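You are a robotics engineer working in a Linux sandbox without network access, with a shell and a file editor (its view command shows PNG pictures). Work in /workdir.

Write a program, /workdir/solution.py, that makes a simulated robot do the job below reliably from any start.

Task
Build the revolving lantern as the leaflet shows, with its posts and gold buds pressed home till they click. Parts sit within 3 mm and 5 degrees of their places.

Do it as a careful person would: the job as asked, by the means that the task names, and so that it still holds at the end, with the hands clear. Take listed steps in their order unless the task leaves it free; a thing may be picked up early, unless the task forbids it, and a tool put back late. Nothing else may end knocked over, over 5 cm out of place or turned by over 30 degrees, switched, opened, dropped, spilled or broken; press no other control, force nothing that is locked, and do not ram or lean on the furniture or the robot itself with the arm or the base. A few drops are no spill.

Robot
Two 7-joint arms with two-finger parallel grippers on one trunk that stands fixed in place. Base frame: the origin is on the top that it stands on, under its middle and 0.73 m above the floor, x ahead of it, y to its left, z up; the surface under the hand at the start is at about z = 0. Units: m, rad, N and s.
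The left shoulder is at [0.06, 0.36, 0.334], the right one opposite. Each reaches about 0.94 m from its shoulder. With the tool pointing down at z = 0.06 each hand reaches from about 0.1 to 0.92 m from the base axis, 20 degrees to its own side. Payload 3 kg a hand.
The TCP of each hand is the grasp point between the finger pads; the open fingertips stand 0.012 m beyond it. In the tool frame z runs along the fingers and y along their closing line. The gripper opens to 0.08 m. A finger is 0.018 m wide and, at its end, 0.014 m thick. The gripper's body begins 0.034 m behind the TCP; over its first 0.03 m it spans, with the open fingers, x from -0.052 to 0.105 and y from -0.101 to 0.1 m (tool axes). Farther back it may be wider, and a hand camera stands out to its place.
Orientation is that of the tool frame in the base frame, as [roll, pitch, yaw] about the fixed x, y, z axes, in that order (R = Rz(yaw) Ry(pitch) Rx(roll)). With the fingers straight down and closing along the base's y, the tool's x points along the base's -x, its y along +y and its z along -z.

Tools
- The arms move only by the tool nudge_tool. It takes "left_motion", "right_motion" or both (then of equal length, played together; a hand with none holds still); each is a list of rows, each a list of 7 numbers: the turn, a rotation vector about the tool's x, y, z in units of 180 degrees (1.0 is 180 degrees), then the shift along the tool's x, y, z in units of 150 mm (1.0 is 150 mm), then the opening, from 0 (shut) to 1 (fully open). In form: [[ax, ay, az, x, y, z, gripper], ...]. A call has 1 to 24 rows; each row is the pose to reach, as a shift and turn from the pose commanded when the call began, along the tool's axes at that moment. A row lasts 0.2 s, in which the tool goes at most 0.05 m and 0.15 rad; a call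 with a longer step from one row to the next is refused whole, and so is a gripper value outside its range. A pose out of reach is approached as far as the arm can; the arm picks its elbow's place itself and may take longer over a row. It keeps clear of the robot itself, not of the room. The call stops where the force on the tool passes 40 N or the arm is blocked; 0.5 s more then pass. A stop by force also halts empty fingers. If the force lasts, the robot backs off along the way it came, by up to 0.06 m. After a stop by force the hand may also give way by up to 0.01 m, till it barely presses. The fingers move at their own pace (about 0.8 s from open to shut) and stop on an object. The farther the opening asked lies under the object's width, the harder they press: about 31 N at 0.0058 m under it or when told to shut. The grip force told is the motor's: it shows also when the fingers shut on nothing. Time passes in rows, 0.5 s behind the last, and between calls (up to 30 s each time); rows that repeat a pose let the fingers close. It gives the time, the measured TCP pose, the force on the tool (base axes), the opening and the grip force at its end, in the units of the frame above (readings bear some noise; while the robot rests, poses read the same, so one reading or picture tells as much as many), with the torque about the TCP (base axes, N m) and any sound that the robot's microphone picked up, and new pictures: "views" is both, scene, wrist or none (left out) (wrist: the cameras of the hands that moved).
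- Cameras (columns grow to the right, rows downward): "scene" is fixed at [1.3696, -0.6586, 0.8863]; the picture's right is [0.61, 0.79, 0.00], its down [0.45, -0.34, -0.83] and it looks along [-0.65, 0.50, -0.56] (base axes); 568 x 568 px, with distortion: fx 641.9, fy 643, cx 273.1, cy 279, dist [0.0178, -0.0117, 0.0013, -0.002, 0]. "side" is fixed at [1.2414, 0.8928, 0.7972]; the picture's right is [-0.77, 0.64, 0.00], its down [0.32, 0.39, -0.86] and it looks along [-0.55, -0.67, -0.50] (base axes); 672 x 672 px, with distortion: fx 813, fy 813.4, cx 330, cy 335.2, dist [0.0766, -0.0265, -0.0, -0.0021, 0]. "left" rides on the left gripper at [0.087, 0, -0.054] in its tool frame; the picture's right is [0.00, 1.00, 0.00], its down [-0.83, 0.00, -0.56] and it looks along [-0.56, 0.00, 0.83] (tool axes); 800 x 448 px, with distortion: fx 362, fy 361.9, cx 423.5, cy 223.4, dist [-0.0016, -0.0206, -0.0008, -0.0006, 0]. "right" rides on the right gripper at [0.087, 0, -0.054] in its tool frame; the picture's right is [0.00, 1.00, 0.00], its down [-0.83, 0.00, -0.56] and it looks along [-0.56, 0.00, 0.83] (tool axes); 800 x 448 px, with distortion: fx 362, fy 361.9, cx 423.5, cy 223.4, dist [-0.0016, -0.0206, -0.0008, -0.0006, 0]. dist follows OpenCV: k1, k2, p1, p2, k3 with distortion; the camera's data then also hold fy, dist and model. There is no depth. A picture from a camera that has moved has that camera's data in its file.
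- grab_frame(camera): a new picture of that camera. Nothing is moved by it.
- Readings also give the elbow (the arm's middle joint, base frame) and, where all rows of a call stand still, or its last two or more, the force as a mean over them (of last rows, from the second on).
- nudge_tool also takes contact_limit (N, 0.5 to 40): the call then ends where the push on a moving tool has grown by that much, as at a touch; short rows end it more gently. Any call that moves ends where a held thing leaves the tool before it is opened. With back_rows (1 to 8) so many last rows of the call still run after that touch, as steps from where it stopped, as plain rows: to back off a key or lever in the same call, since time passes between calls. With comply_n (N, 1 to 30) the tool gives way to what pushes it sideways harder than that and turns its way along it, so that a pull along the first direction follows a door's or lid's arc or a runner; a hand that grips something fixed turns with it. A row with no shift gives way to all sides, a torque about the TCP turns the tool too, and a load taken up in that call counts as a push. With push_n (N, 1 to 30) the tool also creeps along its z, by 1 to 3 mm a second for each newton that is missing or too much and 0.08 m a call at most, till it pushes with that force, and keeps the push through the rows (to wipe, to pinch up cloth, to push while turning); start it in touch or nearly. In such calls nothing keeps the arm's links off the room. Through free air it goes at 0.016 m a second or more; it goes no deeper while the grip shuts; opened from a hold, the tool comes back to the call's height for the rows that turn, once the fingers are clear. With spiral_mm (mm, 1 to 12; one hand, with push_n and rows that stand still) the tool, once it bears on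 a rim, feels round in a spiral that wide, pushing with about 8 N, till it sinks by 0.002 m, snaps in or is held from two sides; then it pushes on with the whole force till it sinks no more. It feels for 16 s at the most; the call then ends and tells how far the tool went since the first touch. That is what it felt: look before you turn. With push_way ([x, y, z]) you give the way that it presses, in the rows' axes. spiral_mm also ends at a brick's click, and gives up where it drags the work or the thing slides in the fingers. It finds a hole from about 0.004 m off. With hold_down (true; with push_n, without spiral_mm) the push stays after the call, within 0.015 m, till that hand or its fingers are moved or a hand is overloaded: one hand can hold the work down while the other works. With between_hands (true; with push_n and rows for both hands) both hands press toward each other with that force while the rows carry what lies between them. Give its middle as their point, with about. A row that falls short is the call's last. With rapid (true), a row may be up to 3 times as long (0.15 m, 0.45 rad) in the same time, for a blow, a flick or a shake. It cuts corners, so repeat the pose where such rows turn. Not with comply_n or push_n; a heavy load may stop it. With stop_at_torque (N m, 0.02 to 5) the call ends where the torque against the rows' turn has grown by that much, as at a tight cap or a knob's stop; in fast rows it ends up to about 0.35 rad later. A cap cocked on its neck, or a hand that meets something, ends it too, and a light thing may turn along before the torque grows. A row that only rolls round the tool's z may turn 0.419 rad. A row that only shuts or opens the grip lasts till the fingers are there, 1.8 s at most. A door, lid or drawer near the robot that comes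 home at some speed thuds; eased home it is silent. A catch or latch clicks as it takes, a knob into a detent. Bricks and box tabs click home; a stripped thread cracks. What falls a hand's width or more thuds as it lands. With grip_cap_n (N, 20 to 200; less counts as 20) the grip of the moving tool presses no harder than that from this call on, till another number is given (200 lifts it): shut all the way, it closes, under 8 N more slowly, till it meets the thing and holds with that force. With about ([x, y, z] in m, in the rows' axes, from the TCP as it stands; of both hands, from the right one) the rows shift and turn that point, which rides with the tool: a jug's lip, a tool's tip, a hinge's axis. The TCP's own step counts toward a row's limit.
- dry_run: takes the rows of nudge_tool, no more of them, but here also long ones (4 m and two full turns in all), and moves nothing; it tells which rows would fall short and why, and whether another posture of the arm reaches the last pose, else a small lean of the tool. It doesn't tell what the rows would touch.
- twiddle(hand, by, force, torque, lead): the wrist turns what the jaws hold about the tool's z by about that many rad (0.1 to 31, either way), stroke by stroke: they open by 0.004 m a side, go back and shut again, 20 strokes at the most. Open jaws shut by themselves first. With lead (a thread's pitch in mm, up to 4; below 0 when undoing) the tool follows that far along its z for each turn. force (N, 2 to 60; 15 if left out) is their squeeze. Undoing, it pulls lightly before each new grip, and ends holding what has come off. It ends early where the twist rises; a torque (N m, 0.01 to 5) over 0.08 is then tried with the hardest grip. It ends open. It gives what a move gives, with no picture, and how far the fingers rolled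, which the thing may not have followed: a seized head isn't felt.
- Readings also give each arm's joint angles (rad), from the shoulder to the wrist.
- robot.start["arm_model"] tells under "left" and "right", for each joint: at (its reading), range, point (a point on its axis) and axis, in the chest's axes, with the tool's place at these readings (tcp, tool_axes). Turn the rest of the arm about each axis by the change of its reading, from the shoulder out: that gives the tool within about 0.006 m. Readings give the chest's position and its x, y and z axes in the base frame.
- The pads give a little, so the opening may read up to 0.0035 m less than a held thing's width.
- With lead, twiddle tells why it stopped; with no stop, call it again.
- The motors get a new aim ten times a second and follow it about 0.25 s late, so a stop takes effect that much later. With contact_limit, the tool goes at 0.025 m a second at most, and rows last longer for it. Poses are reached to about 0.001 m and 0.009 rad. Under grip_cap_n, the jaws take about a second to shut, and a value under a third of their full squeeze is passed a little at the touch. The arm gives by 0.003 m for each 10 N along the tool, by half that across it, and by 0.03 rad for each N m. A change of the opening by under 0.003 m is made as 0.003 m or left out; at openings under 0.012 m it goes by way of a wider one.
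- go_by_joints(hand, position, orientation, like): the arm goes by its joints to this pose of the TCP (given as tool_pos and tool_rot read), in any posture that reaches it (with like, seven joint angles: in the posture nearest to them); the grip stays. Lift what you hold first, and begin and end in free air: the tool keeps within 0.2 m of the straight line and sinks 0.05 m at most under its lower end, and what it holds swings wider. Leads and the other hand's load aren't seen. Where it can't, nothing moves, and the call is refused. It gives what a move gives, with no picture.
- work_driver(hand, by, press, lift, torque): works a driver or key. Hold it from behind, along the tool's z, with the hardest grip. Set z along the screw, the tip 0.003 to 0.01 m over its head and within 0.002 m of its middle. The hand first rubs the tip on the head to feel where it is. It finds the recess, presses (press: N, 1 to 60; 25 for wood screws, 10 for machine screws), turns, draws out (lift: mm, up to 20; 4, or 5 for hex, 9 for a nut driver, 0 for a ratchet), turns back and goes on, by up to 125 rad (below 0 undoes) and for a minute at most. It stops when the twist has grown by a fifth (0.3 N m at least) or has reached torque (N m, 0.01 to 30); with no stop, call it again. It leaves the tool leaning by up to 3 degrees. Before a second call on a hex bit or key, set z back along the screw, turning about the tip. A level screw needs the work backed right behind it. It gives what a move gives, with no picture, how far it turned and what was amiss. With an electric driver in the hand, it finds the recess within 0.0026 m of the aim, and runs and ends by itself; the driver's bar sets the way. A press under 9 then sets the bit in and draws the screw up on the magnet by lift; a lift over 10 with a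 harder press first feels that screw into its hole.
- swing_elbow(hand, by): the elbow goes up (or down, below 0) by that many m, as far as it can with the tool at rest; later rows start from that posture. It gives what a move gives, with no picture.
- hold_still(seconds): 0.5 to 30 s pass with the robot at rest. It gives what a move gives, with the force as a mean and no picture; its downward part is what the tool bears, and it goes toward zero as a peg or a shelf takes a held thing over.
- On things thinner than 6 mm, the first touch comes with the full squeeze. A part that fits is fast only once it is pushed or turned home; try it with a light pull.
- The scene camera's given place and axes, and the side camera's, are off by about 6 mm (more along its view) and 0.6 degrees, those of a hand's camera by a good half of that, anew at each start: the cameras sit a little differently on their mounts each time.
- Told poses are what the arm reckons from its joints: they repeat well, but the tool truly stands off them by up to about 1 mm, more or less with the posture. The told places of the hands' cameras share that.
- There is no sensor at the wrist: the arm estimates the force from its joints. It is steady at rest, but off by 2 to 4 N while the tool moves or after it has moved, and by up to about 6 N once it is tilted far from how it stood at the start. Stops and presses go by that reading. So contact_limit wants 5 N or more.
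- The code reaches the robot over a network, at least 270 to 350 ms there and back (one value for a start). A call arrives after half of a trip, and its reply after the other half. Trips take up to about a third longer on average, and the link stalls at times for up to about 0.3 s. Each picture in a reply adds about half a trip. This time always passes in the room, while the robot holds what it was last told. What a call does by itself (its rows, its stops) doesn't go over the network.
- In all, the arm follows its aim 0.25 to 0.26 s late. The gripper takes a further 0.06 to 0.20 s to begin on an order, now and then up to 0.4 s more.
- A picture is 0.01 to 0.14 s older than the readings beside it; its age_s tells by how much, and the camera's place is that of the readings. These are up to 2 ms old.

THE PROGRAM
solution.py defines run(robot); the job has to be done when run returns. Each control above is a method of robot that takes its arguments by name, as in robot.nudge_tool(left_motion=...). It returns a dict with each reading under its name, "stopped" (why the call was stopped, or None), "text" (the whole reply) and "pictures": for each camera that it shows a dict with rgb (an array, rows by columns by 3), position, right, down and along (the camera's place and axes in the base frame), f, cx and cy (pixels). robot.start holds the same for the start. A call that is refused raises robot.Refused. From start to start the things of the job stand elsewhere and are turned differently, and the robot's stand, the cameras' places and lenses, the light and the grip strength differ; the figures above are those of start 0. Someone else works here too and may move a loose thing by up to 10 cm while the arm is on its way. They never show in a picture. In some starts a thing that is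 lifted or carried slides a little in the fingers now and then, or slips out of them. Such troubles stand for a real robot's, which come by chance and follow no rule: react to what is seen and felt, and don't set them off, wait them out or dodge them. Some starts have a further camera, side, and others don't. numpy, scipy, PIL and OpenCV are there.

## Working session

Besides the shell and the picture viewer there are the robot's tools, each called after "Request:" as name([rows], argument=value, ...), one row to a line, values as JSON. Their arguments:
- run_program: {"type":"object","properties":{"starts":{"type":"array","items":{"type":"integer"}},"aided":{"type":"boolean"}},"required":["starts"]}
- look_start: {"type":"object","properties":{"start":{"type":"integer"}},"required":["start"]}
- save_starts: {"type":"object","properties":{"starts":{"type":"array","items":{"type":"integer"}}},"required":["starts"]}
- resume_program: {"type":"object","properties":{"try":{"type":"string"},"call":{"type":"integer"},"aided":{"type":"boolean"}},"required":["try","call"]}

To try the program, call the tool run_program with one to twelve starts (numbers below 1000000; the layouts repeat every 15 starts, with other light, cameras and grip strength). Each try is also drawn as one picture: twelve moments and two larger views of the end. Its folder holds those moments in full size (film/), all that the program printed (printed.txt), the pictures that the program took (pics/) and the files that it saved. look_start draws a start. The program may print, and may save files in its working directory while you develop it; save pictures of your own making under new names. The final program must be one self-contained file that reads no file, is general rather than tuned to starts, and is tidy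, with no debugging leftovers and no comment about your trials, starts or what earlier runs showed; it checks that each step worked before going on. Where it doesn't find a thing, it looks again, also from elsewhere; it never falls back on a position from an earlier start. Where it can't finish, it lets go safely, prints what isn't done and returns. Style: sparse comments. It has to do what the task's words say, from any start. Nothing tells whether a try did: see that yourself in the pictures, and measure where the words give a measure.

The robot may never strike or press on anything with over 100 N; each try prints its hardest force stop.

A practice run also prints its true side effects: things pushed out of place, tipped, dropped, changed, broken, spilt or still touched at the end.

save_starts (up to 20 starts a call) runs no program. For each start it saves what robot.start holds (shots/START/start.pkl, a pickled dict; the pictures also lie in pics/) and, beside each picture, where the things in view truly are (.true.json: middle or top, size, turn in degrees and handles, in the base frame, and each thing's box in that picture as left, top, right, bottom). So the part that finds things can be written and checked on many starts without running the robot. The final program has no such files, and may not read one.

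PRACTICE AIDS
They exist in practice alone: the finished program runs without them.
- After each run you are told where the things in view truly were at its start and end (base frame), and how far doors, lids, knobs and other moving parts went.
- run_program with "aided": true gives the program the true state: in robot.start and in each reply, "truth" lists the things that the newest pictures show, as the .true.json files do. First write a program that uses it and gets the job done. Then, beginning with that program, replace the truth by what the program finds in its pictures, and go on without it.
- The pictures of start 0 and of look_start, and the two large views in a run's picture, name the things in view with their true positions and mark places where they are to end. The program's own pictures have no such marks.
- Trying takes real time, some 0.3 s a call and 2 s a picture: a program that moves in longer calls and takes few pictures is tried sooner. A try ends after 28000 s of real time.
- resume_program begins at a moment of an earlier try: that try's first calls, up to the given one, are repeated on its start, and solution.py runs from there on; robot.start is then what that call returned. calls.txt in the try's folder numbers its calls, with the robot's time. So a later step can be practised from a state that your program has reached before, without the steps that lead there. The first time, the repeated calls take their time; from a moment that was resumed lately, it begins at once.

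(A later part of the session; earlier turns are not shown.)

```bash
cd /workdir && ls dev dev/src runs | head -150 && wc -l dev/src/*.py && cat dev/build.sh dev/brief.sh dev/lk.py
```

```text
dev:
a.png
b.png
brief.sh
build.sh
c1_l.npy
c1_r.npy
cal.pkl
cal0.py
cal1.py
cols.pkl
dbg.py
drop.py
drop_post.py
drop_stats.py
e2.py
e3.py
e4.py
e5.py
ed.py
full.py
h_unfold.py
lib0.py
lib1.py
lk.py
m1.py
m2.py
m3.py
meas.py
mont.py
off.py
p0.py
p1.py
p2.py
p3.py
p4.py
p5.py
src
src_pre18
src_run016
src_run018
src_run021
src_run023
src_run024
src_run027
src_run030
sv.py
t1.py
t10.py
t11.py
t12.py
t13.py
t14.py
t15.py
t16.py
t17.py
t18.py
t19.py
t2.py
t20.py
t21.py
t22.py
t23.py
t24.py
t25.py
t26.py
t27.py
t28.py
t29.py
t3.py
t30.py
t31.py
t32.py
t33.py
t34.py
t35.py
t4.py
t40.py
t41.py
t42.py
t43.py
t44.py
t45.py
t46.py
t47.py
t5.py
t50.py
t51.py
t6.py
t7.py
t8.py
t9.py

dev/src:
a_core.py
b_kin.py
c_shapes.py
d_sight.py
e_search.py
f_kit.py
g_scene.py
h_arm.py
i_job.py

runs:
002_start1
003_start1
004_start1
005_start1
006_start1
007_start0
007_start4
008_start0
008_start1
008_start2
008_start3
008_start4
008_start5
008_start6
008_start7
009_start10
009_start11
009_start12
009_start13
009_start14
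009_start8
009_start9
010_start1
011_start1
012_start1
013_start1
014_start106
014_start121
014_start16
014_start31
014_start46
014_start61
014_start76
014_start91
015_start0
015_start11
015_start7
016_start0
016_start10
016_start11
016_start7
017_start1005
017_start1006
017_start1007
017_start1008
  116 dev/src/a_core.py
  129 dev/src/b_kin.py
  130 dev/src/c_shapes.py
  230 dev/src/d_sight.py
  118 dev/src/e_search.py
  138 dev/src/f_kit.py
  305 dev/src/g_scene.py
  192 dev/src/h_arm.py
  465 dev/src/i_job.py
 1823 total
#!/bin/sh
cd /workdir && cat dev/src/*.py > dev/full.py && cat dev/full.py "$@" > solution.py
#!/bin/sh
# notable log lines of a run
for d in /workdir/runs/$1_start*; do s=${d##*start}; echo "== $s layout $((s%15))"; grep -E "  ! |REFUSED|search ->|thud" $d/log.txt | grep -v "! cross the .* slipped" | cut -c1-${2:-130}; done
from off import *
SH=[TRAY, LEAFLET, COUNTER, POST_RACK, SCREEN_RACK, BASE] + [k.shape for k in STEPS]
def body(tool,opening):
    return Thing(Shape([brick(PLAIN, *b) for b in np.r_[HAND_BOXES, finger_boxes(opening)]], spacing=0.015, skin=0.02), tool)
def look(run,n):
    d=pickle.load(open('/workdir/runs/%s/look%04d.pkl'%(run,n),'rb'))
    V=[]
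    for c,im,tool,op,side,ot,oo in d['views']:
        cam=Camera.__new__(Camera); cam.mount,cam.focus,cam.centre,cam.dist,cam.size,cam.tray=c
        v=View.__new__(View); v.camera,v.tool,v.blockers,v.rgb,v.fingers,v.side=cam,tool,[body(ot,oo)],cv2.imdecode(im,1),finger_boxes(op),side
        V.append(v)
    sc=Scene(); sc.table=d['table']
    sc.fixed=[Thing(SH[k],p) for k,p in d['fixed']]; sc.lantern=[Thing(SH[k],p) for k,p in d['lantern']]
    sc.loose=[Part(STEPS[k-6],p) for k,p in d['loose']]; sc.tray=sc.fixed[0] if sc.fixed else None
    held=None
    for s,(k,p) in d['loads'].items():
        for v in V:
            if v.side==s: held=Part(STEPS[k-6],v.tool@p)
    return sc,V,held,d['truth']
def looks(run): return sorted(int(f[-8:-4]) for f in glob.glob('/workdir/runs/%s/look*.pkl'%run))
def tbase(truth):
    P=[t for t in truth if 'base' in t['name']]
    return upright(np.array(P[0]['centre'])+Z*.01,wrap(P[0]['yaw']*DEG,np.pi/2)) if P else None
def save(ims,f='/tmp/o.png',cols=2):
    h=max(i.shape[0] for i in ims); w=max(i.shape[1] for i in ims)
    ims=[np.pad(i,((0,h-i.shape[0]),(0,w-i.shape[1]),(0,0))) for i in ims]
    while len(ims)%cols: ims.append(ims[0]*0)
    cv2.imwrite(f,np.vstack([np.hstack(ims[k:k+cols]) for k in range(0,len(ims),cols)]))
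class FakeLink:
    def __init__(s,st): s.readings=dict(st)
def job_at(run,n):
    """A Job in the state of a saved look."""
    d=pickle.load(open('/workdir/runs/%s/look%04d.pkl'%(run,n),'rb'))
    st=pickle.load(open('/workdir/shots/%d/start.pkl'%(int(run.split('start')[1])%15),'rb'))
    class R: start=st
    j=Job(R); sc,V,held,tr=look(run,n); j.scene=sc; j.link.readings=dict(st)
    for a in j.arms:
        set_arm(j,a,d['joints'][a.side])
    for w in d['views']: j.link.readings[w[4]+'_opening']=w[3]
    for s,(k,p) in d['loads'].items(): j.arms[s=='right'].load=Part(STEPS[k-6],p)
    return j
def set_arm(j,a,q):
    T=a.model.forward(q)[0][0]; r=j.link.readings
    r[a.side+'_joint angles']=q; r[a.side+'_tool_pos']=at(T); r[a.side+'_tool_rot']=roll_pitch_yaw(T); a.aim=T
```

```bash
cd /workdir && cat dev/src/f_kit.py dev/src/g_scene.py
```

```text
# ---------------------------------------------------------------- the parts

@dataclass(eq=False)
class Grip:
    pose: np.ndarray     # of the tool, in the part's frame
    width: float
    play: float          # between each open finger and the part
    cost: float
    rough: bool = False  # good only for the part as it lies

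    @property
    def opening(self):
        return self.width + 2 * self.play


def top_grips(height, width, play=10, pitches=(0,), yaws=(0,)):
    """Grips from above at a height on the part's axis; mm and degrees."""
    return [Grip(hand_pose(Z * height / 1000, yaw * DEG, pitch * DEG), width / 1000, play / 1000,
                 abs(pitch) / 10 + yaw / 100) for pitch in pitches for yaw in yaws]


def side_grips(heights, width, play, pitches, backs=(3.5, 6), yaws=(0,)):
    """Grips across the axis, with the camera toward either end, deep and shallow; the first height is the best."""
    return [Grip(hand_pose(Z * height / 1000, yaw * DEG, s * pitch * DEG) @ pose(-Z * back / 1000),
                 width / 1000, play / 1000,
                 (90 - pitch) / 20 + 0.5 * (s < 0) + 0.2 * (back - 3) + abs(height - heights[0]) / 50)
            for height, pitch, s, back, yaw in itertools.product(heights, pitches, (1, -1), backs, yaws)]


def tight_grips(part):
    """More grips on a lying part, for tight spots: all along a long one, and from all sides on a small one."""
    if part.shape is POST:
        return side_grips((84, 64, 104, 44, 124, 24, 146), 16, 5, (90, 72, 55), (6, 9), (0, 12, -12, 22, -22))
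    if part.shape is LAMP:
        return (side_grips((38, 60), 16, 6, (90, 72, 55)) + side_grips([12], 36, 6, (90, 72, 55))
                + side_grips((90, 104), 4, 6, (90, 72, 55)))
    grips = []
    for yaw, pitch in itertools.product(steps(10), (0, 15, -15, 30, -30)) if part.shape is BUD else ():
        tool = hand_pose(part.middle, yaw * DEG, pitch * DEG)
        cloud = carry(inv(tool), part.cloud)
        ends = np.array([cloud[s * cloud[:, 1] > (s * cloud[:, 1]).max() - 0.0005].mean(0) for s in (-1, 1)])
        (x, y, _), (skew, width, _) = ends.mean(0), ends[1] - ends[0]
        for aside, past in itertools.product((0, 0.003, -0.003, 0.0055, -0.0055), (0.008, 0.005, 0.0025)):
            if abs(skew) / 2 + abs(aside) < 0.0085:
                place = tool @ pose((x + aside, y, ends[:, 2].max() + past - 0.012))
                cost = 0.5 + abs(pitch) / 40 + 100 * (abs(aside) + abs(skew)) + 0.003 / past
                grips.append(Grip(inv(part.pose) @ place, width, 0.004, cost, rough=True))
    return grips


@dataclass
class Kind:
    name: str
    shape: Shape
    seats: list             # where they go, in the base's frame
    turns: int              # its symmetry; 0 is round
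    marks: list             # the solids to search for
    stances: list           # how it is laid out
    fallen: list            # how else it may come to rest
    tries: int              # how many of these to fit at each likely place
    spread: tuple           # how far off a likely place may be
    least: float            # the support that counts as found
    grips: list             # for putting it in
    lead: float             # height over its seat at which it is lined up
    entered: float          # height over its seat below which it has found its way in
    clicks: bool = False
    rack: Shape = None
    side_grips: list = ()   # for standing it up

    @property
    def nearby(self):
        return np.minimum(self.spread, (4, 4, 1, 8, 8, 8))

    @property
    def spins(self):
        count = self.turns or 24
        return [spin(Z * 2 * np.pi * k / count) for k in range(count)]

    def matched(self, goal, now):
        """The goal, turned by the part's symmetry to be most like the present pose."""
        yaw = twist_between(goal, now)
        return goal @ spin(Z * (yaw - wrap(yaw, 2 * np.pi / self.turns) if self.turns else yaw))


class Part(Thing):
    def __init__(self, kind, place):
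        super().__init__(kind.shape, place)
        self.kind = kind

    @property
    def stands(self):
        return tilt_of(self.pose) < 30 * DEG


def steps(step, end=360):
    return range(0, end, step)


def corner_seats(z):
    return [upright((x * PITCH, y * PITCH, z)) for x, y in CORNERS]


def screen_kind(name, shape, way):
    seats = [upright(s * PITCH * way, np.pi / 2 * way[0]) for s in (-1, 1)]
    fallen = (resting(shape, (0.014, 0.032), (0, 12, 24, 40), steps(15), X)
              + resting(shape, (0.008, 0.026), (90, 80, 60), steps(15), X))
    return Kind(name, shape, seats, 2, [0], resting(shape, 0.016, turns=(0, 90)), fallen, 1, (5, 5, 2, 3, 3, 3), 0.3,
                top_grips(133, 4, 9), lead=0.168, entered=0.006, rack=SCREEN_RACK)


POSTS = Kind('post', POST, corner_seats(-0.014), 4, [0, 1, 2, 3], resting(POST, 0.014),
             resting(POST, (0.006, 0.028, BASE_TOP), turns=(0, 30, 60))
             + resting(POST, (0.008, 0.028, BASE_TOP), [90], steps(10, 180))
             + resting(POST, 0.012, (80, 65, 50), steps(12)),
             1, (5, 5, 1, 2, 2, 2), 0.33, top_grips(147, 16), lead=0.024, entered=0.009, clicks=True, rack=POST_RACK,
             side_grips=side_grips((110, 140, 80), 16, 7, (90, 70, 50), (5.5, 8)))
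LAMPS = Kind('lamp', LAMP, [pose()], 0, [0, 1],
             resting(LAMP, (TRAY_TOP, 0)) + resting(LAMP, 0.001, (90, 100.3), steps(20)),
             resting(LAMP, BASE_TOP, (0, 12), steps(90)) + resting(LAMP, (TRAY_TOP, BASE_TOP), (90, 100.3), steps(20)),
             3, (6, 6, 6, 8, 8, 8), 0.28, top_grips(97, 4, 10, (0, 12, -12, 24, -24)), lead=0.018, entered=0.004,
             side_grips=side_grips((52, 60), 16, 8, (90, 84, 78, 70, 60)))
DRUMS = Kind('drum', DRUM, [pose(Z * 0.030)], 0, [3],
             resting(DRUM, TRAY_TOP) + resting(DRUM, 0.002, [13], steps(45)) + resting(DRUM, 0.006, [90], steps(20)),
             resting(DRUM, (TRAY_TOP, BASE_TOP, 0.07), (10, 30), steps(45)),
             4, (8, 8, 6, 8, 8, 8), 0.4, top_grips(99, 16, 10, (0, 15, -15)), lead=0.095, entered=0.005,
             side_grips=side_grips([101], 16, 10, (70, 60, 50)))
YELLOWS = screen_kind('yellow screen', YELLOW_SCREEN, X)
PINKS = screen_kind('pink screen', PINK_SCREEN, Y)
FRAMES = Kind('top frame', FRAME, [pose(Z * 0.142)], 4, list(range(6)), resting(FRAME, TRAY_TOP, turns=steps(10, 90)),
              resting(FRAME, (0, 0.025, 0.185, 0.2), turns=steps(10, 90)),
              1, (6, 6, 5, 3, 3, 6), 0.45, top_grips(24, 21, yaws=(0, 30, 60)), lead=0.03, entered=0.004)
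BUDS = Kind('bud', BUD, corner_seats(0.151), 0, [0], resting(BUD, 0.006) + resting(BUD, 0.006, [90], steps(45)),
            resting(BUD, (0.034, FRAME_TOP)) + resting(BUD, (0.034, FRAME_TOP), [90], steps(45)),
            9, (6, 6, 8, 15, 15, 15), 0.42, top_grips(15, 22, 7, (0, 15, -15)), lead=0.02, entered=0.007, clicks=True,
            side_grips=side_grips([13.5], 22, 6, (90, 75)))
STEPS = [POSTS, LAMPS, DRUMS, YELLOWS, PINKS, FRAMES, BUDS]


# ---------------------------------------------------------------- the scene

SHOULDERS = cKDTree([(0.06, 0.36), (0.06, -0.36)])


class Scene:
    """What is known of the table: the fixed things, the lantern so far and the loose parts."""

    def __init__(self):
        self.tray, self.table, self.fixed, self.lantern, self.loose = None, None, [], [], []

    @property
    def base(self):
        return self.lantern[0].pose

    def things(self, *but):
        return [t for t in self.fixed + self.lantern + self.loose if t not in but]

    def parts(self, kind):
        return [part for part in self.loose if part.kind is kind]

    def missing(self, kind):
        return len(kind.seats) - sum(thing.shape is kind.shape for thing in self.lantern + self.loose)

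    def filled(self, kind, seat):
        return any(t.shape is kind.shape and gap(at(t.pose), at(self.base @ seat)) < 0.01 for t in self.lantern)

    def sits(self, part, seat):
        goal = Thing(part.shape, part.kind.matched(self.base @ seat, part.pose))
        return np.linalg.norm(part.middle - goal.middle) < 0.003 and angle_between(goal.pose, part.pose) < 5 * DEG

    def build_in(self, part, seat):
        self.loose.remove(part)
        self.lantern.append(Thing(part.shape, part.kind.matched(self.base @ seat, part.pose)))

    def ground(self, points):
        """The height of what lies under points; before the first look round, of the tallest part."""
        if self.tray is None:
            return 0.2
        return TRAY_TOP * (np.abs(carry(inv(self.tray.pose), points)[..., :2]) < TRAY.boxes[0, 1, :2]).all(-1)

    def move_lantern(self, move):
        for thing in self.lantern:
            thing.pose = move @ thing.pose

    def bounds(self, margin=0.17):
        corners = carry(self.tray.pose, box_corners(TRAY.boxes))[:, :2]
        return corners.min(0) - (0.08, margin), corners.max(0) + (0.08, margin)

    def find_base(self, views):
        chart = Chart(views, [], (0.2, -0.5), (0.8, 0.5))
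        return next(chart.peaks(BASE, [0], resting(BASE, 0.02, turns=range(0, 90, 6)), 1), [None])[0]

    def find_lantern(self, views, others):
        """Looks for the lantern all round the place where it stood."""
        results = []
        for step in (pose((x, y, 0)) for x, y in itertools.product(np.linspace(-0.09, 0.09, 7), repeat=2)):
            group = [thing.moved(step) for thing in self.lantern]
            move, share = fit(group, views, others, (15, 15, 0.3, 0.02, 0.02, 8), step @ self.base, (24, 12, 5, 2.5))
            results.append((share, move @ step))
        share, move = max(results, key=lambda result: result[0])
        if share > 0.3:
            self.move_lantern(move)

    def find_furniture(self, views, base):
        """Adds the tray, the table's extent, the leaflet and any white counter beside the table."""
        base = upright(at(base), wrap(yaw_of(base), np.pi / 2))
        self.lantern = [Thing(BASE, base)]
        tray = Thing(TRAY, shifted(base, Z * (TRAY_TOP - BASE_TOP)))
        move, _ = fit([tray], views, self.lantern, (20, 20, 0.01, 0.01, 0.01, 4), reaches=(40, 20, 8, 4))
        self.tray = tray.moved(move)
        self.fixed = [self.tray]
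        low, high = self.bounds(0.4)
        chart = Chart(views, self.lantern, low - (0.1, 0), high + (0.1, 0))

        total, count = chart.map(TABLE, 0)
        spans = [line[total.sum(k) > 0.3 * count.sum(k) + 1] for k, line in enumerate(chart.lines)]
        self.table = np.array([np.sort(np.r_[span, tray.cloud[:, k]])[[0, -1]] for k, span in enumerate(spans)]).T

        leaning = [upright(Z * 0.004, a * DEG) @ spin(-Y * 29.3 * DEG) for a in range(-24, 25, 3)]
        for poses in chart.peaks(LEAFLET, [0], leaning, 1):
            guesses = [Thing(LEAFLET, poses[0] @ pose(Y * d)) for d in np.arange(-0.12, 0.13, 0.04)]
            fits = [(*fit([g], views, self.things(), (20, 30, 1, 0.5, 0.5, 5), g.pose, (24, 12, 6, 3)), g)
                    for g in guesses]
            move, share, guess = max(fits, key=lambda f: f[1])
            if share > 0.3:
                self.fixed.append(guess.moved(move))

        total, count = chart.map(WHITE, 0.06)
        ys = chart.lines[1] - at(tray.pose)[1]
        white = ys[total.sum(1) > 0.5 * count.sum(1) + 1]
        for side in (-1, 1):
            beyond = side * white[side * white > TRAY.boxes[0, 1, 1]]
            if len(beyond):
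                self.fixed.append(Thing(COUNTER, upright(at(tray.pose), np.pi * (side < 0)) @ pose(Y * beyond.min())))

    def find(self, kind, views, bounds, fallen):
        """More parts of a kind that the views show, the surest first; if fallen, in any stance and place."""
        chart = Chart(views, self.things(self.tray), *bounds, self.table)
        places = chart.peaks(kind.shape, kind.marks, kind.stances + kind.fallen * fallen, self.missing(kind) + 5)
        places = [poses[:9 if fallen else kind.tries] for poses in places]
        seats = [self.base @ seat for seat in kind.seats if fallen and not self.filled(kind, seat)]
        places += [[shifted(seat, Z * z) for z in np.arange(0, kind.lead, 0.02)] for seat in seats]
        spread = np.maximum(kind.spread, 7 * fallen)
        fits = [identify([Thing(kind.shape, p) for p in poses], views, self.things(), spread) for poses in places]
        for thing, share in sorted(fits, key=lambda result: -result[1]):
            highest = 0.02 if not fallen else 0.045 if gap(thing.middle, at(self.base)) > 0.12 else 0.21
            least = kind.least if thing.bottom < 0.02 else 0.43
            covered = first_hit(self.things(), thing.middle + Z, -Z[None])[0][0] < 1.0005
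            at_seat = any(gap(thing.middle, at(seat)) < 0.01 for seat in seats)
            if share > least and -0.008 < thing.bottom < highest and (at_seat or not covered):
                part = Part(kind, self.settled(kind, thing.pose))
                yield Part(kind, right_way_round(part, views)) if kind is POSTS and not part.stands else part

    def gather(self, kinds, views, bounds, fallen=True):
        """Adds the missing parts that the views show; the first ones found stand in racks."""
        for kind in filter(self.missing, kinds):
            for part in self.find(kind, views, bounds, fallen):
                twins = [t for t in self.things() if t.shape is kind.shape]
                if self.missing(kind) and all(np.linalg.norm(part.middle - t.middle) > 0.015 for t in twins):
                    self.loose.append(part)
                    if kind.rack and sum(t.shape is kind.rack for t in self.fixed) < 4:
                        self.fixed.append(Thing(kind.rack, upright(at(part.pose), yaw_of(part.pose))))

    def settled(self, kind, place):
        """A measured pose, put level and down on what it nearly rests on."""
        if kind.rack:
            return place
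        middle, axis = carry(place, kind.shape.middle), place[:3, 2]
        tilt = min(map(tilt_of, kind.stances), key=lambda t: abs(t - tilt_of(place)))
        if abs(tilt - tilt_of(place)) < 5 * DEG:
            axis = unit(axis * (1, 1, 0)) * np.sin(tilt) + Z * np.cos(tilt)
        thing = Thing(kind.shape, pointing(middle, axis))
        if kind.turns:
            thing.pose = thing.pose @ spin(Z * twist_between(thing.pose, place))
        thing.pose = shifted(thing.pose, middle - thing.middle)
        cloud = thing.cloud
        drops = [(cloud[:, 2] - level).min() for level in (self.ground(cloud), BASE_TOP, FRAME_TOP)]
        drop = min(drops, key=abs)
        return shifted(thing.pose, -Z * drop * (abs(drop) < 0.0045))

    def stations(self, things):
        """Places on the lantern's flat top where a hand lying level can stand a part."""
        framed = any(t.shape is FRAME and t not in self.loose for t in things)
        spot = pose((0.066, 0, 0.15) if framed else (0.06, 0, 0))
        return [self.base @ turn @ spot for turn in POSTS.spins]

    def free_places(self, part, stances):
        """Roomy places on the tray and the table for a part in these stances, the best first."""
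        xs, ys = np.arange(-0.125, 0.2, 0.02), np.arange(-0.52, 0.53, 0.02)
        grid = carry(self.tray.pose, list(itertools.product(xs, ys, [0])))
        grid = grid[SHOULDERS.query(grid[:, :2])[0] > 0.37]  # any nearer, an arm would have to fold up
        grid[:, 2] = self.ground(grid)
        others = cKDTree(np.concatenate([t.cloud[:, :2] for t in self.things(part, self.tray)]))
        merits = []
        for stance in stances:
            points = grid[:, None] + carry(stance, part.shape.cloud[::len(part.shape.cloud) // 40])
            room = others.query(points[..., :2], distance_upper_bound=0.06)[0].min(1, initial=0.06)
            room *= ((points[..., :2] > self.table[0] + 0.06) & (points[..., :2] < self.table[1] - 0.06)).all((1, 2))
            for edge in np.c_[CORNERS * 0.012, np.zeros(4)]:
                room *= (self.ground(points + edge) == grid[:, 2:]).all(1)
            crowding = np.maximum(0.2 - np.linalg.norm(grid - at(self.base), axis=1), 0)
            merit = room - 0.03 * (np.linalg.norm(grid - part.middle, axis=1) + (grid[:, 2] == 0)) - 0.3 * crowding
            chosen = []
            for k in np.argsort(-merit):
                if room[k] > 0.018 and all(gap(grid[k], other) > 0.05 for other in chosen):
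                    chosen.append(grid[k])
                    merits.append((merit[k], shifted(stance, grid[k])))
        return [place for _, place in sorted(merits, key=lambda m: -m[0])]


class Room:
    """The free space among things. Distances are reckoned up to REACH."""
    REACH = 0.03

    def __init__(self, scene, things):
        points = np.concatenate([t.cloud for t in things])
        self.scene, self.points = scene, points[np.argsort(points[:, 1])]

    def near(self, low, high):
        low, high = low - self.REACH, high + self.REACH
        points = self.points[slice(*np.searchsorted(self.points[:, 1], (low[1], high[1])))]
        points = points[(points[:, 2] > low[2]) & (points[:, 2] < high[2])]
        return points[(points[:, 0] > low[0]) & (points[:, 0] < high[0])]

    def boxes(self, boxes, place, floor=0):
        """How far boxes are from the things, and how far over the ground or a higher floor."""
        corners = carry(place, box_corners(boxes))
        over = (corners[:, 2] - np.maximum(self.scene.ground(corners), floor)).min()
        if over < 0:
            return 0, over
        points = carry(inv(place), self.near(corners.min(0), corners.max(0)))
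        return min(box_distance(boxes, points), self.REACH), over

    def hand(self, tool, opening, floor=0):
        room = np.array(self.boxes(finger_boxes(opening), tool, floor))
        return room if room.min() < 0 else np.minimum(room, np.array(self.boxes(HAND_BOXES, tool, floor)) - 0.003)

    def arm(self, model, q):
        centres, radii = model.balls(q)
        points = self.near(centres.min((0, 1)) - radii.max(), centres.max((0, 1)) + radii.max())[::3]
        apart = cKDTree(points).query(centres, distance_upper_bound=0.15)[0]
        other_shoulder = model.points[0, :2] * (1, -1)
        apart = np.minimum(apart, np.linalg.norm(centres[..., :2] - other_shoulder, axis=2) - 0.15)
        return (np.minimum(apart, centres[..., 2] - self.scene.ground(centres)) - radii).min()

    def passage(self, arm, tool, floor=0):
        """The room round a hand and its load."""
        room = self.hand(tool, arm.read('opening'), floor).min()
        return min(room, *self.boxes(arm.load.shape.boxes, tool @ arm.load.pose, floor)) if arm.load else room


# ---------------------------------------------------------------- planning

HOVER = pose(-0.06 * Z)


@dataclass
class Plan:
    cost: float
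    arm: object
    part: Part
    grip: Grip
    pick: np.ndarray
    pick_joints: np.ndarray
    place: np.ndarray
    place_joints: np.ndarray


def cheapest(plans, per_metre=0):
    return min(filter(None, plans), key=lambda p: p.cost + per_metre * gap(at(p.pick), at(p.place)), default=None)


class Planner:
    """Ways to take a part in one of some grips and put it at one of some goals."""

    def __init__(self, room, arms, kind, grips, goals, failed):
        self.room, self.arms, self.spins, self.grips = room, arms, np.array(kind.spins), grips
        self.failed = [(plan.arm, tool) for plan in failed for tool in (plan.pick, plan.place)]
        self.aim_at(goals)

    def aim_at(self, goals):
        self.goals, self.placings = goals, {}

    def choices(self, grip, place, most_lean=110, margin=0.0015):
        """Clear tool poses that have a part in this grip at the place, each with its cost."""
        tools = place @ self.spins[:1 if grip.rough else None] @ grip.pose
        leans, slants, found = np.arccos(np.clip(-tools[:, 2, 2], -1, 1)), np.abs(tools[:, 2, 1]), []
        for k in np.flatnonzero((leans < most_lean * DEG) & (slants < 0.4)):
            apart, over = self.room.hand(tools[k], grip.opening)
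            if leans[k] > 5 * DEG and apart > margin:
                apart = min(apart, self.room.hand(tools[k] @ HOVER, grip.opening)[0])
            if apart > margin and over > 0.001:
                found.append((0.008 / apart + leans[k] + 2 * slants[k], tools[k]))
        return found

    def failures(self, arm, tool):
        return sum(a is arm and gap(at(tool), at(T)) < 0.02 and angle_between(tool, T) < 0.7 for a, T in self.failed)

    def reach(self, arm, choices):
        """The cost, pose and posture of the choice that suits an arm best."""
        choices = [(cost + 0.5 * gap(carry(tool, -0.2 * Z), arm.model.points[0]) + self.failures(arm, tool), tool)
                   for cost, tool in choices if arm.sign * at(tool)[1] > -0.3]
        choices = sorted((c for c in choices if self.failures(arm, c[1]) < 2), key=lambda choice: choice[0])[:30]
        options = arm.model.postures([tool for _, tool in choices], arm.joints, 0.1) if choices else []
        for cost, n, q in sorted(((cost + choices[n][0], n, q) for cost, n, q in options), key=lambda o: o[0]):
            tool = choices[n][1]
            if self.room.arm(arm.model, q) > 0.012:
                over = np.array([tool @ HOVER, shifted(tool, Z * 0.06)])
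                postures, good = arm.model.inverse(over, [q, q], relax=False)
                if (good.all() and self.room.arm(arm.model, postures) > 0.008
                        and all(any(arm.model.gates(T, p, 0.33)) for T, p in zip(over, postures))):
                    return cost, tool, q
        return np.inf, None, None

    def placing(self, grip):
        if grip not in self.placings:
            choices = [choice for goal in self.goals for choice in self.choices(grip, goal)]
            self.placings[grip] = [self.reach(arm, choices) for arm in self.arms]
        return self.placings[grip]

    def picks(self, part, margin=0.0015):
        """The grips that leave a margin round the hand, each with its choices, the best first."""
        picks = [(grip, self.choices(grip, part.pose, 50, margin)) for grip in self.grips]
        return sorted((pick for pick in picks if pick[1]), key=lambda pick: pick[0].cost + min(c for c, _ in pick[1]))

    def usable(self, part, count):
        """The best few of the grips in which an arm can take this part."""
        grips = (grip for grip, choices in self.picks(part)[:100]
                 if any(self.reach(arm, choices)[0] < np.inf for arm in self.arms))
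        return list(itertools.islice(grips, count))

    def plan(self, part, margin=0.0015):
        """The best way for this part, or None."""
        plans = []
        for tried, (grip, choices) in enumerate(self.picks(part, margin)[:12] if self.goals else ()):
            if plans and tried > 2:
                break
            for arm, (second, *place) in zip(self.arms, self.placing(grip)):
                first, *pick = self.reach(arm, choices if second < np.inf else [])
                if first < np.inf:
                    plans.append(Plan(grip.cost + first + second, arm, part, grip, *pick, *place))
        return cheapest(plans)
```

```bash
cd /workdir && cat dev/src/i_job.py
```

```text
# ---------------------------------------------------------------- the job

ATTEMPTS = 8
PECKS = 0.0013 * np.array([0 * X, 0 * X, X, -X, Y, -Y, *(1.4 * (x * X + y * Y) for x, y in CORNERS)])
SEARCH_ORDER = [FRAMES, DRUMS, POSTS, YELLOWS, PINKS, LAMPS, BUDS]


def gaze(point, height, yaw, pitch, roll=0):
    """The tool pose at a height from which its camera faces a point; angles in degrees."""
    tool = hand_pose(Z * height, yaw * DEG, pitch * DEG, roll * DEG)
    eye, sight = carry(tool, (0.087, 0, -0.054)), tool[:3, :3] @ (-0.5, 0, 0.866)
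    return shifted(tool, point - eye - sight * (point[2] - eye[2]) / sight[2])


class Job:
    def __init__(self, robot):
        self.link, self.scene = Link(robot), Scene()
        self.arms = [Arm(self.link, side) for side in ('left', 'right')]
        self.plan, self.failed = None, []   # the move in hand, and those that went wrong in this step
        self.clue = None                    # where a part went missing

    # -------- moving and looking

    def other(self, arm):
        return self.arms[arm is self.arms[0]]

    def room(self, arm):
        return Room(self.scene, self.scene.things() + [self.other(arm).body])

    def park(self, arm):
        arm.travel(self.room(arm), hand_pose((0.42, arm.sign * 0.56, 0.38)))

    def go(self, arm, target, like=None):
        """Travels to a pose, with the other arm out of the way."""
        other = self.other(arm)
        reach = min(other.sign * (at(other.aim) - carry(target, -d * Z))[1] for d in (0, 0.25))
        if reach < 0.24:
            self.park(other)
        arm.travel(self.room(arm), target, like)

    def watch(self, arm, target):
        """Places the other hand where it sees the lantern while this one works at the target."""
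        other = self.other(arm)
        post = gaze(at(self.scene.base) + Z * 0.11, 0.29, -other.sign * 118, -20)
        beyond = max(other.sign * (carry(T, -d * Z) - at(post))[1] for d in (0, 0.25) for T in (target, arm.aim))
        post = shifted(post, Y * other.sign * max(beyond + 0.245, 0))
        if gap(at(post), at(other.aim)) > 0.04 or angle_between(post, other.aim) > 0.1:
            other.travel(self.room(other), post)

    def look(self, *arms):
        reply = self.link.call('nudge_tool', **{arm.side + '_motion': [arm.row()] for arm in arms}, views='wrist')
        for arm in arms:
            arm.check_load()
        return [arm.view(reply['pictures'][arm.side], [self.other(arm).body]) for arm in arms]

    def visit(self, arm, poses, like=None):
        """Yields views from those of the poses to which there is a way."""
        for tool in poses:
            try:
                self.go(arm, tool, like)
            except NoWay:
                continue
            yield from self.look(arm)

    def tour(self, arm, poses):
        arm.grip(0.08)
        return list(self.visit(arm, poses))

    def sweep(self, yaw, pitch, x, ys):
        return [view for arm in self.arms for view in self.tour(
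            arm, [hand_pose((x, arm.sign * y + 0.02, 0.33), -arm.sign * yaw * DEG, pitch * DEG) for y in ys])]

    # -------- finding

    def survey(self):
        """Looks over the table, calibrates both cameras on the base, and finds everything."""
        views = self.sweep(0, 30, 0.51, (0.08, 0.28, 0.48))
        base = self.scene.find_base(views)
        if base is None:
            views += self.sweep(180, 12, 0.5, (0.08, 0.28, 0.48))
            base = self.scene.find_base(views)
        if base is None:
            raise Trouble('the base is not to be seen')
        bases = []
        for arm in self.arms[::-1]:
            turns = [(0, 5, 0), (45, 10, 20), (90, 30, -10), (135, 10, -20), (180, 25, 0)]
            poses = [gaze(at(base), 0.26, -arm.sign * yaw, pitch, -arm.sign * roll) for yaw, pitch, roll in turns]
            poses += [hand_pose((0.45, arm.sign * y + 0.04, 0.31), -arm.sign * np.pi, 12 * DEG) for y in (0.24, 0.46)]
            views += self.tour(arm, poses)
            own = [view for view in views if view.camera is arm.camera]
            balance(arm.camera, own, base)
            place, share = calibrate(arm.camera, own, base, ())
            if share < 0.5:
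                raise Trouble(f'the {arm.side} camera does not make out the base')
            bases.append(place)
        self.scene.find_furniture(views, bases[0])
        self.scene.gather(SEARCH_ORDER, views, self.scene.bounds(), fallen=False)
        if any(self.scene.missing(kind) for kind in STEPS):
            self.search(SEARCH_ORDER)

    def search(self, kinds):
        """Looks for missing parts: round the place where one was last, then all over the table."""
        scene, clue, views = self.scene, self.clue, []
        self.clue = None
        if clue is not None:
            arm = self.arms[int(clue[1] < 0)]
            spot, height = np.r_[clue[:2], 0.05], max(clue[2] + 0.11, 0.31)
            turns = [(-60, 0), (0, 15), (60, 0), (120, 15), (180, 0)]
            views = self.tour(arm, [gaze(spot, height, -arm.sign * yaw, pitch) for yaw, pitch in turns])
            scene.loose = [p for p in scene.loose if p.kind not in kinds or gap(p.middle, clue) > 0.03]
            low, high = scene.bounds()
            scene.gather(kinds, views, (np.maximum(low, clue[:2] - 0.2), np.minimum(high, clue[:2] + 0.2)))
        for yaw, pitch, x in ((0, 30, 0.56), (180, 20, 0.48), (90, 25, 0.42)):
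            if any(scene.missing(kind) for kind in kinds):
                views += self.sweep(yaw, pitch, x, (0.06, 0.2, 0.34, 0.48))
                scene.gather(kinds, views, scene.bounds())

    def lose(self, part, why):
        self.clue = part.middle
        if part in self.scene.loose:
            self.scene.loose.remove(part)
        raise Trouble(f'the {part.kind.name} {why}')

    def track_part(self, part, views):
        others = self.scene.things(part)
        move, share = refit([part], views, others, part.kind.nearby)
        if not part.kind.rack:
            slid = refit([part], views, others, np.minimum(part.kind.nearby, (4, 4, 0.5, 0.1, 0.1, 8)))
            move, share = slid if slid[1] > share - 0.1 else (move, share)
        newest = outlines([part.moved(move)], views[-1:], others)
        if share < 0.5 * part.kind.least or support(newest) < 0.15 and sum(line.length.sum() for line in newest) > 120:
            self.lose(part, 'is not where it was')
        part.pose = self.scene.settled(part.kind, move @ part.pose)

    def track_load(self, arm, views):
        """Measures how the load has slid and swivelled along the pads; gives its pose in the views."""
        tool, slip = views[0].tool, arm.load.pose @ inv(arm.grasp)
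        last = tool @ pose(at(slip) * (1, 0, 1), rot(rotvec(slip) * Y)) @ arm.grasp
        best = 0.15
        for guess, reach in ((tool @ arm.grasp, 6), (last, 8), (last, 24), (shifted(last, -Z * 0.008), 16)):
            move, share = fit([Thing(arm.load.shape, guess)], views, self.scene.things(), (1, 0.4, 1.5, 0.3, 0.8, 0.4),
                              tool, (reach, reach / 2, 4, 2.5))
            if share > best:
                best, arm.load.pose = share + 0.12, inv(tool) @ move @ guess
        return tool @ arm.load.pose

    def track_lantern(self, views, others, seat):
        """Measures where the lantern stands, and makes the views agree with it round the seat."""
        scene = self.scene
        others = others + scene.fixed + scene.loose
        move, share = refit(scene.lantern, views, others, (2, 2, 0.3, 0.02, 0.02, 1), scene.base)
        if share < 0.25:
            scene.find_lantern(views, others)
            raise Trouble('the lantern is not where it was')
        scene.move_lantern(move)
        firm = [thing for thing in scene.lantern if thing.shape in (BASE, POST)]
        for view in views:
            register(view, firm, others + scene.lantern[len(firm):], scene.base @ seat)

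    # -------- handling

    def approach(self, plan):
        """Looks at the part from beside and from over it; gives the tool's pose for the grip."""
        arm, part, grip, room = plan.arm, plan.part, plan.grip, self.room(plan.arm)
        asides = (shifted(plan.pick @ pose((0, y, -0.09)), Z * z)
                  for z in np.arange(0, 0.4, 0.03) for y in (0.07, -0.07))
        asides = [tool for tool in asides if room.passage(arm, tool) > 0.022][:4]
        views, pick = list(itertools.islice(self.visit(arm, asides, plan.pick_joints), 1)), plan.pick
        for hover in (False, True) if views else (True,):
            if hover:
                self.go(arm, pick @ HOVER, plan.pick_joints)
                views += self.look(arm)
            self.track_part(part, views)
            pick = part.kind.matched(part.pose, pick @ inv(grip.pose)) @ grip.pose
        room = Room(self.scene, self.scene.things(part))
        posture, _ = arm.model.inverse(pick[None], [arm.joints], relax=False)
        if room.hand(pick, grip.opening).min() < 0.0005 or room.arm(arm.model, posture) < 0.003:
            raise Trouble(f'there is no room round the {part.kind.name}')
        return pick

    def take(self, plan):
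        """Grips a part, lifts it and sees how it sits in the fingers."""
        arm, part, grip = plan.arm, plan.part, plan.grip
        self.plan = plan
        arm.grip(grip.opening)
        pick = plan.pick = self.approach(plan)
        arm.slide(pick @ pose(-0.035 * Z))
        arm.slide(pick, step=0.005, limit=8)
        if np.linalg.norm(at(arm.tool) - at(pick)) > 0.003:
            arm.slide(pick @ HOVER)
            self.lose(part, 'has something in the way')
        arm.grasp = pose(at(inv(arm.tool) @ pick) * (1, 0, 1)) @ inv(grip.pose)
        arm.grip(0)
        if not max(grip.width - 0.009, 0.0015) < arm.read('opening') < grip.width + 0.004:
            arm.grip(grip.opening)
            arm.slide(pick @ HOVER)
            self.lose(part, 'was not caught')
        self.scene.loose.remove(part)
        arm.load, arm.width = Part(part.kind, arm.grasp), arm.read('opening')
        arm.slide(shifted(pick, Z * 0.06), step=0.008)
        self.track_load(arm, self.look(arm))

    def let_go(self, arm):
        """Opens the fingers; gives the part as it was left."""
        part = Part(arm.load.kind, arm.tool @ arm.load.pose)
        arm.load = None
        self.scene.loose.append(part)
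        arm.grip(self.plan.grip.opening)
        return part

    def set_down(self, arm, tool, like):
        """Rests the load where it would be with the tool at this pose, had it not slipped."""
        kind, grip = arm.load.kind, self.plan.grip
        goal = tool @ inv(grip.pose)
        tool = shifted(tool, Z * (goal - tool @ arm.load.pose)[2, 3])
        self.go(arm, shifted(tool, Z * 0.04), like)
        if tilt_of(goal) < 5 * DEG:
            seen = self.track_load(arm, self.look(arm))
            true = kind.matched(goal, seen) @ inv(seen) @ arm.aim
            if self.room(arm).hand(true, grip.opening).min() > 0.001:
                tool = true
        heights = []
        for peck in [*PECKS[1:], None] if kind.rack else PECKS[:1]:
            peck = PECKS[1 + np.argmin(heights)] if peck is None else peck
            arm.slide(shifted(tool, peck + Z * 0.035))
            arm.slide(shifted(tool, peck - Z * 0.01), step=0.002, limit=6)
            heights.append(at(arm.tool)[2] - at(tool)[2])
            if heights[-1] < 0.005:
                break
        part = self.let_go(arm)
        part.pose = self.scene.settled(kind, shifted(part.pose, Z * max((goal - part.pose)[2, 3], 0)))
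        arm.slide(arm.aim @ HOVER)

    def shift(self, plan):
        """Moves a part to another resting place."""
        self.take(plan)
        self.set_down(plan.arm, plan.place, plan.place_joints)

    def line_up(self, arm, seat):
        """Brings the load over its seat, by both cameras; gives the aim at which it would be seated."""
        kind = arm.load.kind
        for attempt in range(5):
            views = self.look(arm, self.other(arm))
            self.track_lantern(views, [arm.held], seat)
            seen = self.track_load(arm, views)
            goal = kind.matched(self.scene.base @ seat, seen)
            if attempt == 0 or angle_between(goal, seen) > 0.8 * DEG:
                tool = goal @ inv(seen) @ arm.aim
            else:
                tool = shifted(arm.aim, at(goal) - at(seen))
                if np.linalg.norm((at(goal) + Z * kind.lead - at(seen)) * (1, 1, 0.3)) < 0.0007:
                    break
            arm.descend(shifted(tool, Z * kind.lead))
        return tool

    def enter(self, arm, tool):
        """Lowers the load, slowly where it may touch; tells whether it has found its way in."""
        kind = arm.load.kind
        stages = [(kind.lead - 0.036, 0.002), (0.008, 0.005)] if kind.lead > 0.05 else []
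        for height, step in stages + [(0.002 if kind.clicks else -0.005, 0.002)]:
            if not arm.slide(shifted(tool, Z * height), step, limit=7):
                break
        return at(arm.tool)[2] - at(tool)[2] < kind.entered

    def press_home(self, arm, tool):
        """Presses till it clicks. The arm gives away from its shoulder, so the aim leans toward that."""
        way = -Z - 0.2 * arm.model.outward(tool)
        for depth in (0.009, 0.016):
            if not self.link.clicked:
                arm.slide(shifted(tool, way * depth), step=0.003, limit=36, rest=2)
                arm.slide(shifted(tool, Z * (at(arm.tool) - at(tool))[2]), step=0.005)
        return self.link.clicked

    def insert(self, plan, seat):
        """Takes a part, puts it in its seat and checks that it sits there."""
        arm, kind, scene = plan.arm, plan.part.kind, self.scene
        self.take(plan)
        self.watch(arm, plan.place)
        self.go(arm, shifted(plan.place, Z * (kind.lead + 0.012)), plan.place_joints)
        self.link.clicked = False
        for peck in PECKS:
            tool = shifted(self.line_up(arm, seat), peck)
            if peck.any():
                arm.descend(shifted(tool, Z * kind.lead))
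            entered = self.enter(arm, tool)
            if (self.link.clicked or entered and self.press_home(arm, tool)) if kind.clicks else entered:
                break
            arm.slide(shifted(tool, Z * (kind.lead + 0.01)), step=0.008)
        else:
            raise Trouble(f'the {kind.name} does not go in')
        part = self.let_go(arm)
        if kind.clicks:
            scene.build_in(part, seat)
        arm.slide(shifted(arm.aim, Z * 0.06))
        if not kind.clicks:
            self.check_seated(arm, part, seat)
            scene.build_in(part, seat)

    def check_seated(self, arm, part, seat):
        kind, scene = part.kind, self.scene
        views = self.look(arm, self.other(arm))
        self.track_lantern(views, [], seat)
        goal = Thing(kind.shape, kind.matched(scene.base @ seat, part.pose))
        move, share = refit([goal], views, scene.things(part), (0.7, 0.7, 1.5, 1, 1, 1))
        part.pose = move @ goal.pose
        if share < 0.5 * kind.least:
            self.lose(part, 'is not in its place')
        if not scene.sits(part, seat):
            raise Trouble(f'the {kind.name} does not sit right')

    def put_back(self, arm):
        if arm.load.kind is POSTS and arm.width < 0.011:  # it has slid down and hangs by its peg
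            grip = self.plan.grip.pose
            arm.load.pose = arm.grasp = inv(shifted(grip, Z * (0.174 - at(grip)[2])))
        self.set_down(arm, self.plan.pick, self.plan.pick_joints)

    def put_below(self, arm):
        for _ in range(5):
            if not arm.slide(shifted(arm.aim, -Z * 0.1), step=0.005, limit=6):
                break
        part = self.let_go(arm)
        arm.slide(shifted(arm.aim, Z * 0.06))
        self.lose(part, 'had to be let go')

    def free_hands(self):
        """After a trouble: puts down what is held, or notes where it was lost."""
        for arm, put in itertools.product(self.arms, (self.put_back, self.put_below)):
            try:
                if arm.load and not arm.empty:
                    put(arm)
            except Trouble as trouble:
                print(f'On putting it down: {trouble}.')
            if arm.load and arm.empty:
                self.clue, arm.load = arm.held.middle, None
                with suppress(Trouble):
                    arm.slide(shifted(arm.aim, Z * 0.04))

    # -------- planning

    def planner(self, part, grips, goals, things):
        return Planner(Room(self.scene, things), self.arms, part.kind, grips, goals, self.failed)

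    def onward(self, part, seats, things):
        """Gives a function that plans a part's next move among things: into a seat if it stands, else upright."""
        kind, scene = part.kind, self.scene
        inserter = self.planner(part, kind.grips, [scene.base @ seat for seat in seats], things)
        spots, free = scene.stations(things), scene.free_places(part, [pose()])
        for arm in self.arms:
            spots += [spot for spot in free if arm.sign * at(spot - scene.base)[1] > 0][:4]
        stander = self.planner(part, kind.side_grips, [s for s in spots if inserter.usable(Part(kind, s), 1)], things)
        return lambda there, margin=0.0015: (inserter if there.stands else stander).plan(there, margin)

    def plan_shift(self, part, later):
        """A way to stand a part up, or to bring it to a spot from which there is a way on, now or later."""
        kind, things = part.kind, self.scene.things(part)
        if part.stands:
            grips, stances, ways = kind.grips, [pose()], [later]
        else:
            now = self.onward(part, [], things)
            plan = now(part)
            if plan:
                return plan
            stances = resting(kind.shape, 0, [tilt_of(part.pose) / DEG], steps(45))
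            grips, ways = [*kind.side_grips, *tight_grips(part)], [later, now]
        mover = self.planner(part, grips, [], things)
        mover.grips = mover.usable(part, 8)
        plans = []
        for place in self.scene.free_places(part, stances) if mover.grips else ():
            mover.aim_at([place])
            plan = mover.plan(part)
            then = plan and next(filter(None, (way(Part(kind, place), 0.004) for way in ways)), None)
            if then:
                plan.cost += then.cost
                plans.append(plan)
            if len(plans) == 4:
                break
        return cheapest(plans)

    def persist(self, kind, step):
        """Repeats a step for a kind of part till it reports that it is done."""
        self.failed, fruitless = [], 0
        for _ in range(ATTEMPTS):
            self.plan = None
            try:
                if self.clue is not None or not self.scene.parts(kind):
                    self.search([kind])
                    fruitless += not self.scene.parts(kind)
                if fruitless == 2:
                    break
                if step():
                    return
            except Trouble as trouble:
                print(f'Trying again: {trouble}.')
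                self.failed += [self.plan] if self.plan else []
                self.free_hands()
        raise Trouble(f'the {kind.name} could not be placed')

    def install(self, kind, seat):
        """Puts a part into the seat, or moves one toward that; tells whether the seat is filled."""
        scene, parts = self.scene, self.scene.parts(kind)
        for part in parts:
            if not kind.clicks and scene.sits(part, seat):
                scene.build_in(part, seat)
        if scene.filled(kind, seat):
            return True
        if not parts:
            raise Trouble(f'no {kind.name} is to be seen')
        grips = [*kind.grips, *kind.side_grips]
        plans = (self.planner(p, grips, [scene.base @ seat], scene.things(p)).plan(p) for p in parts)
        plan = cheapest(plans, per_metre=10)  # the nearest first, so as not to carry it over the others
        if plan:
            self.insert(plan, seat)
            return True
        ways = [(part, self.onward(part, [seat], scene.things(part))) for part in parts]
        plan = cheapest(way(part) for part, way in ways if not part.stands)
        plan = plan or next(filter(None, itertools.starmap(self.plan_shift, ways)), None)
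        if not plan:
            self.lose(parts[0], 'is out of reach')
        self.shift(plan)

    def make_reachable(self, kind):
        """Moves one part that would be hard to take once the steps before its own are done; tells if there is none."""
        scene, earlier = self.scene, STEPS[:STEPS.index(kind)]
        built = [Thing(k.shape, scene.base @ seat) for k in earlier for seat in k.seats]
        built += [Thing(kind.shape, scene.base @ seat) for seat in kind.seats[:-1]]
        gone = [part for part in scene.loose if part.kind in earlier]
        for part in scene.parts(kind):
            later = self.onward(part, kind.seats[-1:], scene.things(part, *gone) + built)
            ready = (part.stands or kind is BUDS) and later(part, 0.003)
            plan = not ready and self.plan_shift(part, later)
            if plan:
                self.shift(plan)
                return False
        return True

    def build(self):
        self.survey()
        for kind in (LAMPS, BUDS):
            with suppress(Trouble):
                self.persist(kind, lambda: self.make_reachable(kind))
        for kind in STEPS:
            for seat in kind.seats:
                self.persist(kind, lambda: self.install(kind, seat))

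    def withdraw(self):
        self.free_hands()
        for arm in self.arms:
            try:
                self.park(arm)
            except Trouble as trouble:
                print(f'Could not withdraw: {trouble}.')


def run(robot):
    job = Job(robot)
    try:
        job.build()
        print('The lantern is built.')
    except Trouble as trouble:
        left = [(len(k.seats) - sum(t.shape is k.shape for t in job.scene.lantern), k.name) for k in STEPS]
        print(f'Stopped: {trouble}. Not placed:', ', '.join(f'{n} x {name}' for n, name in left if n))
    finally:
        job.withdraw()
```

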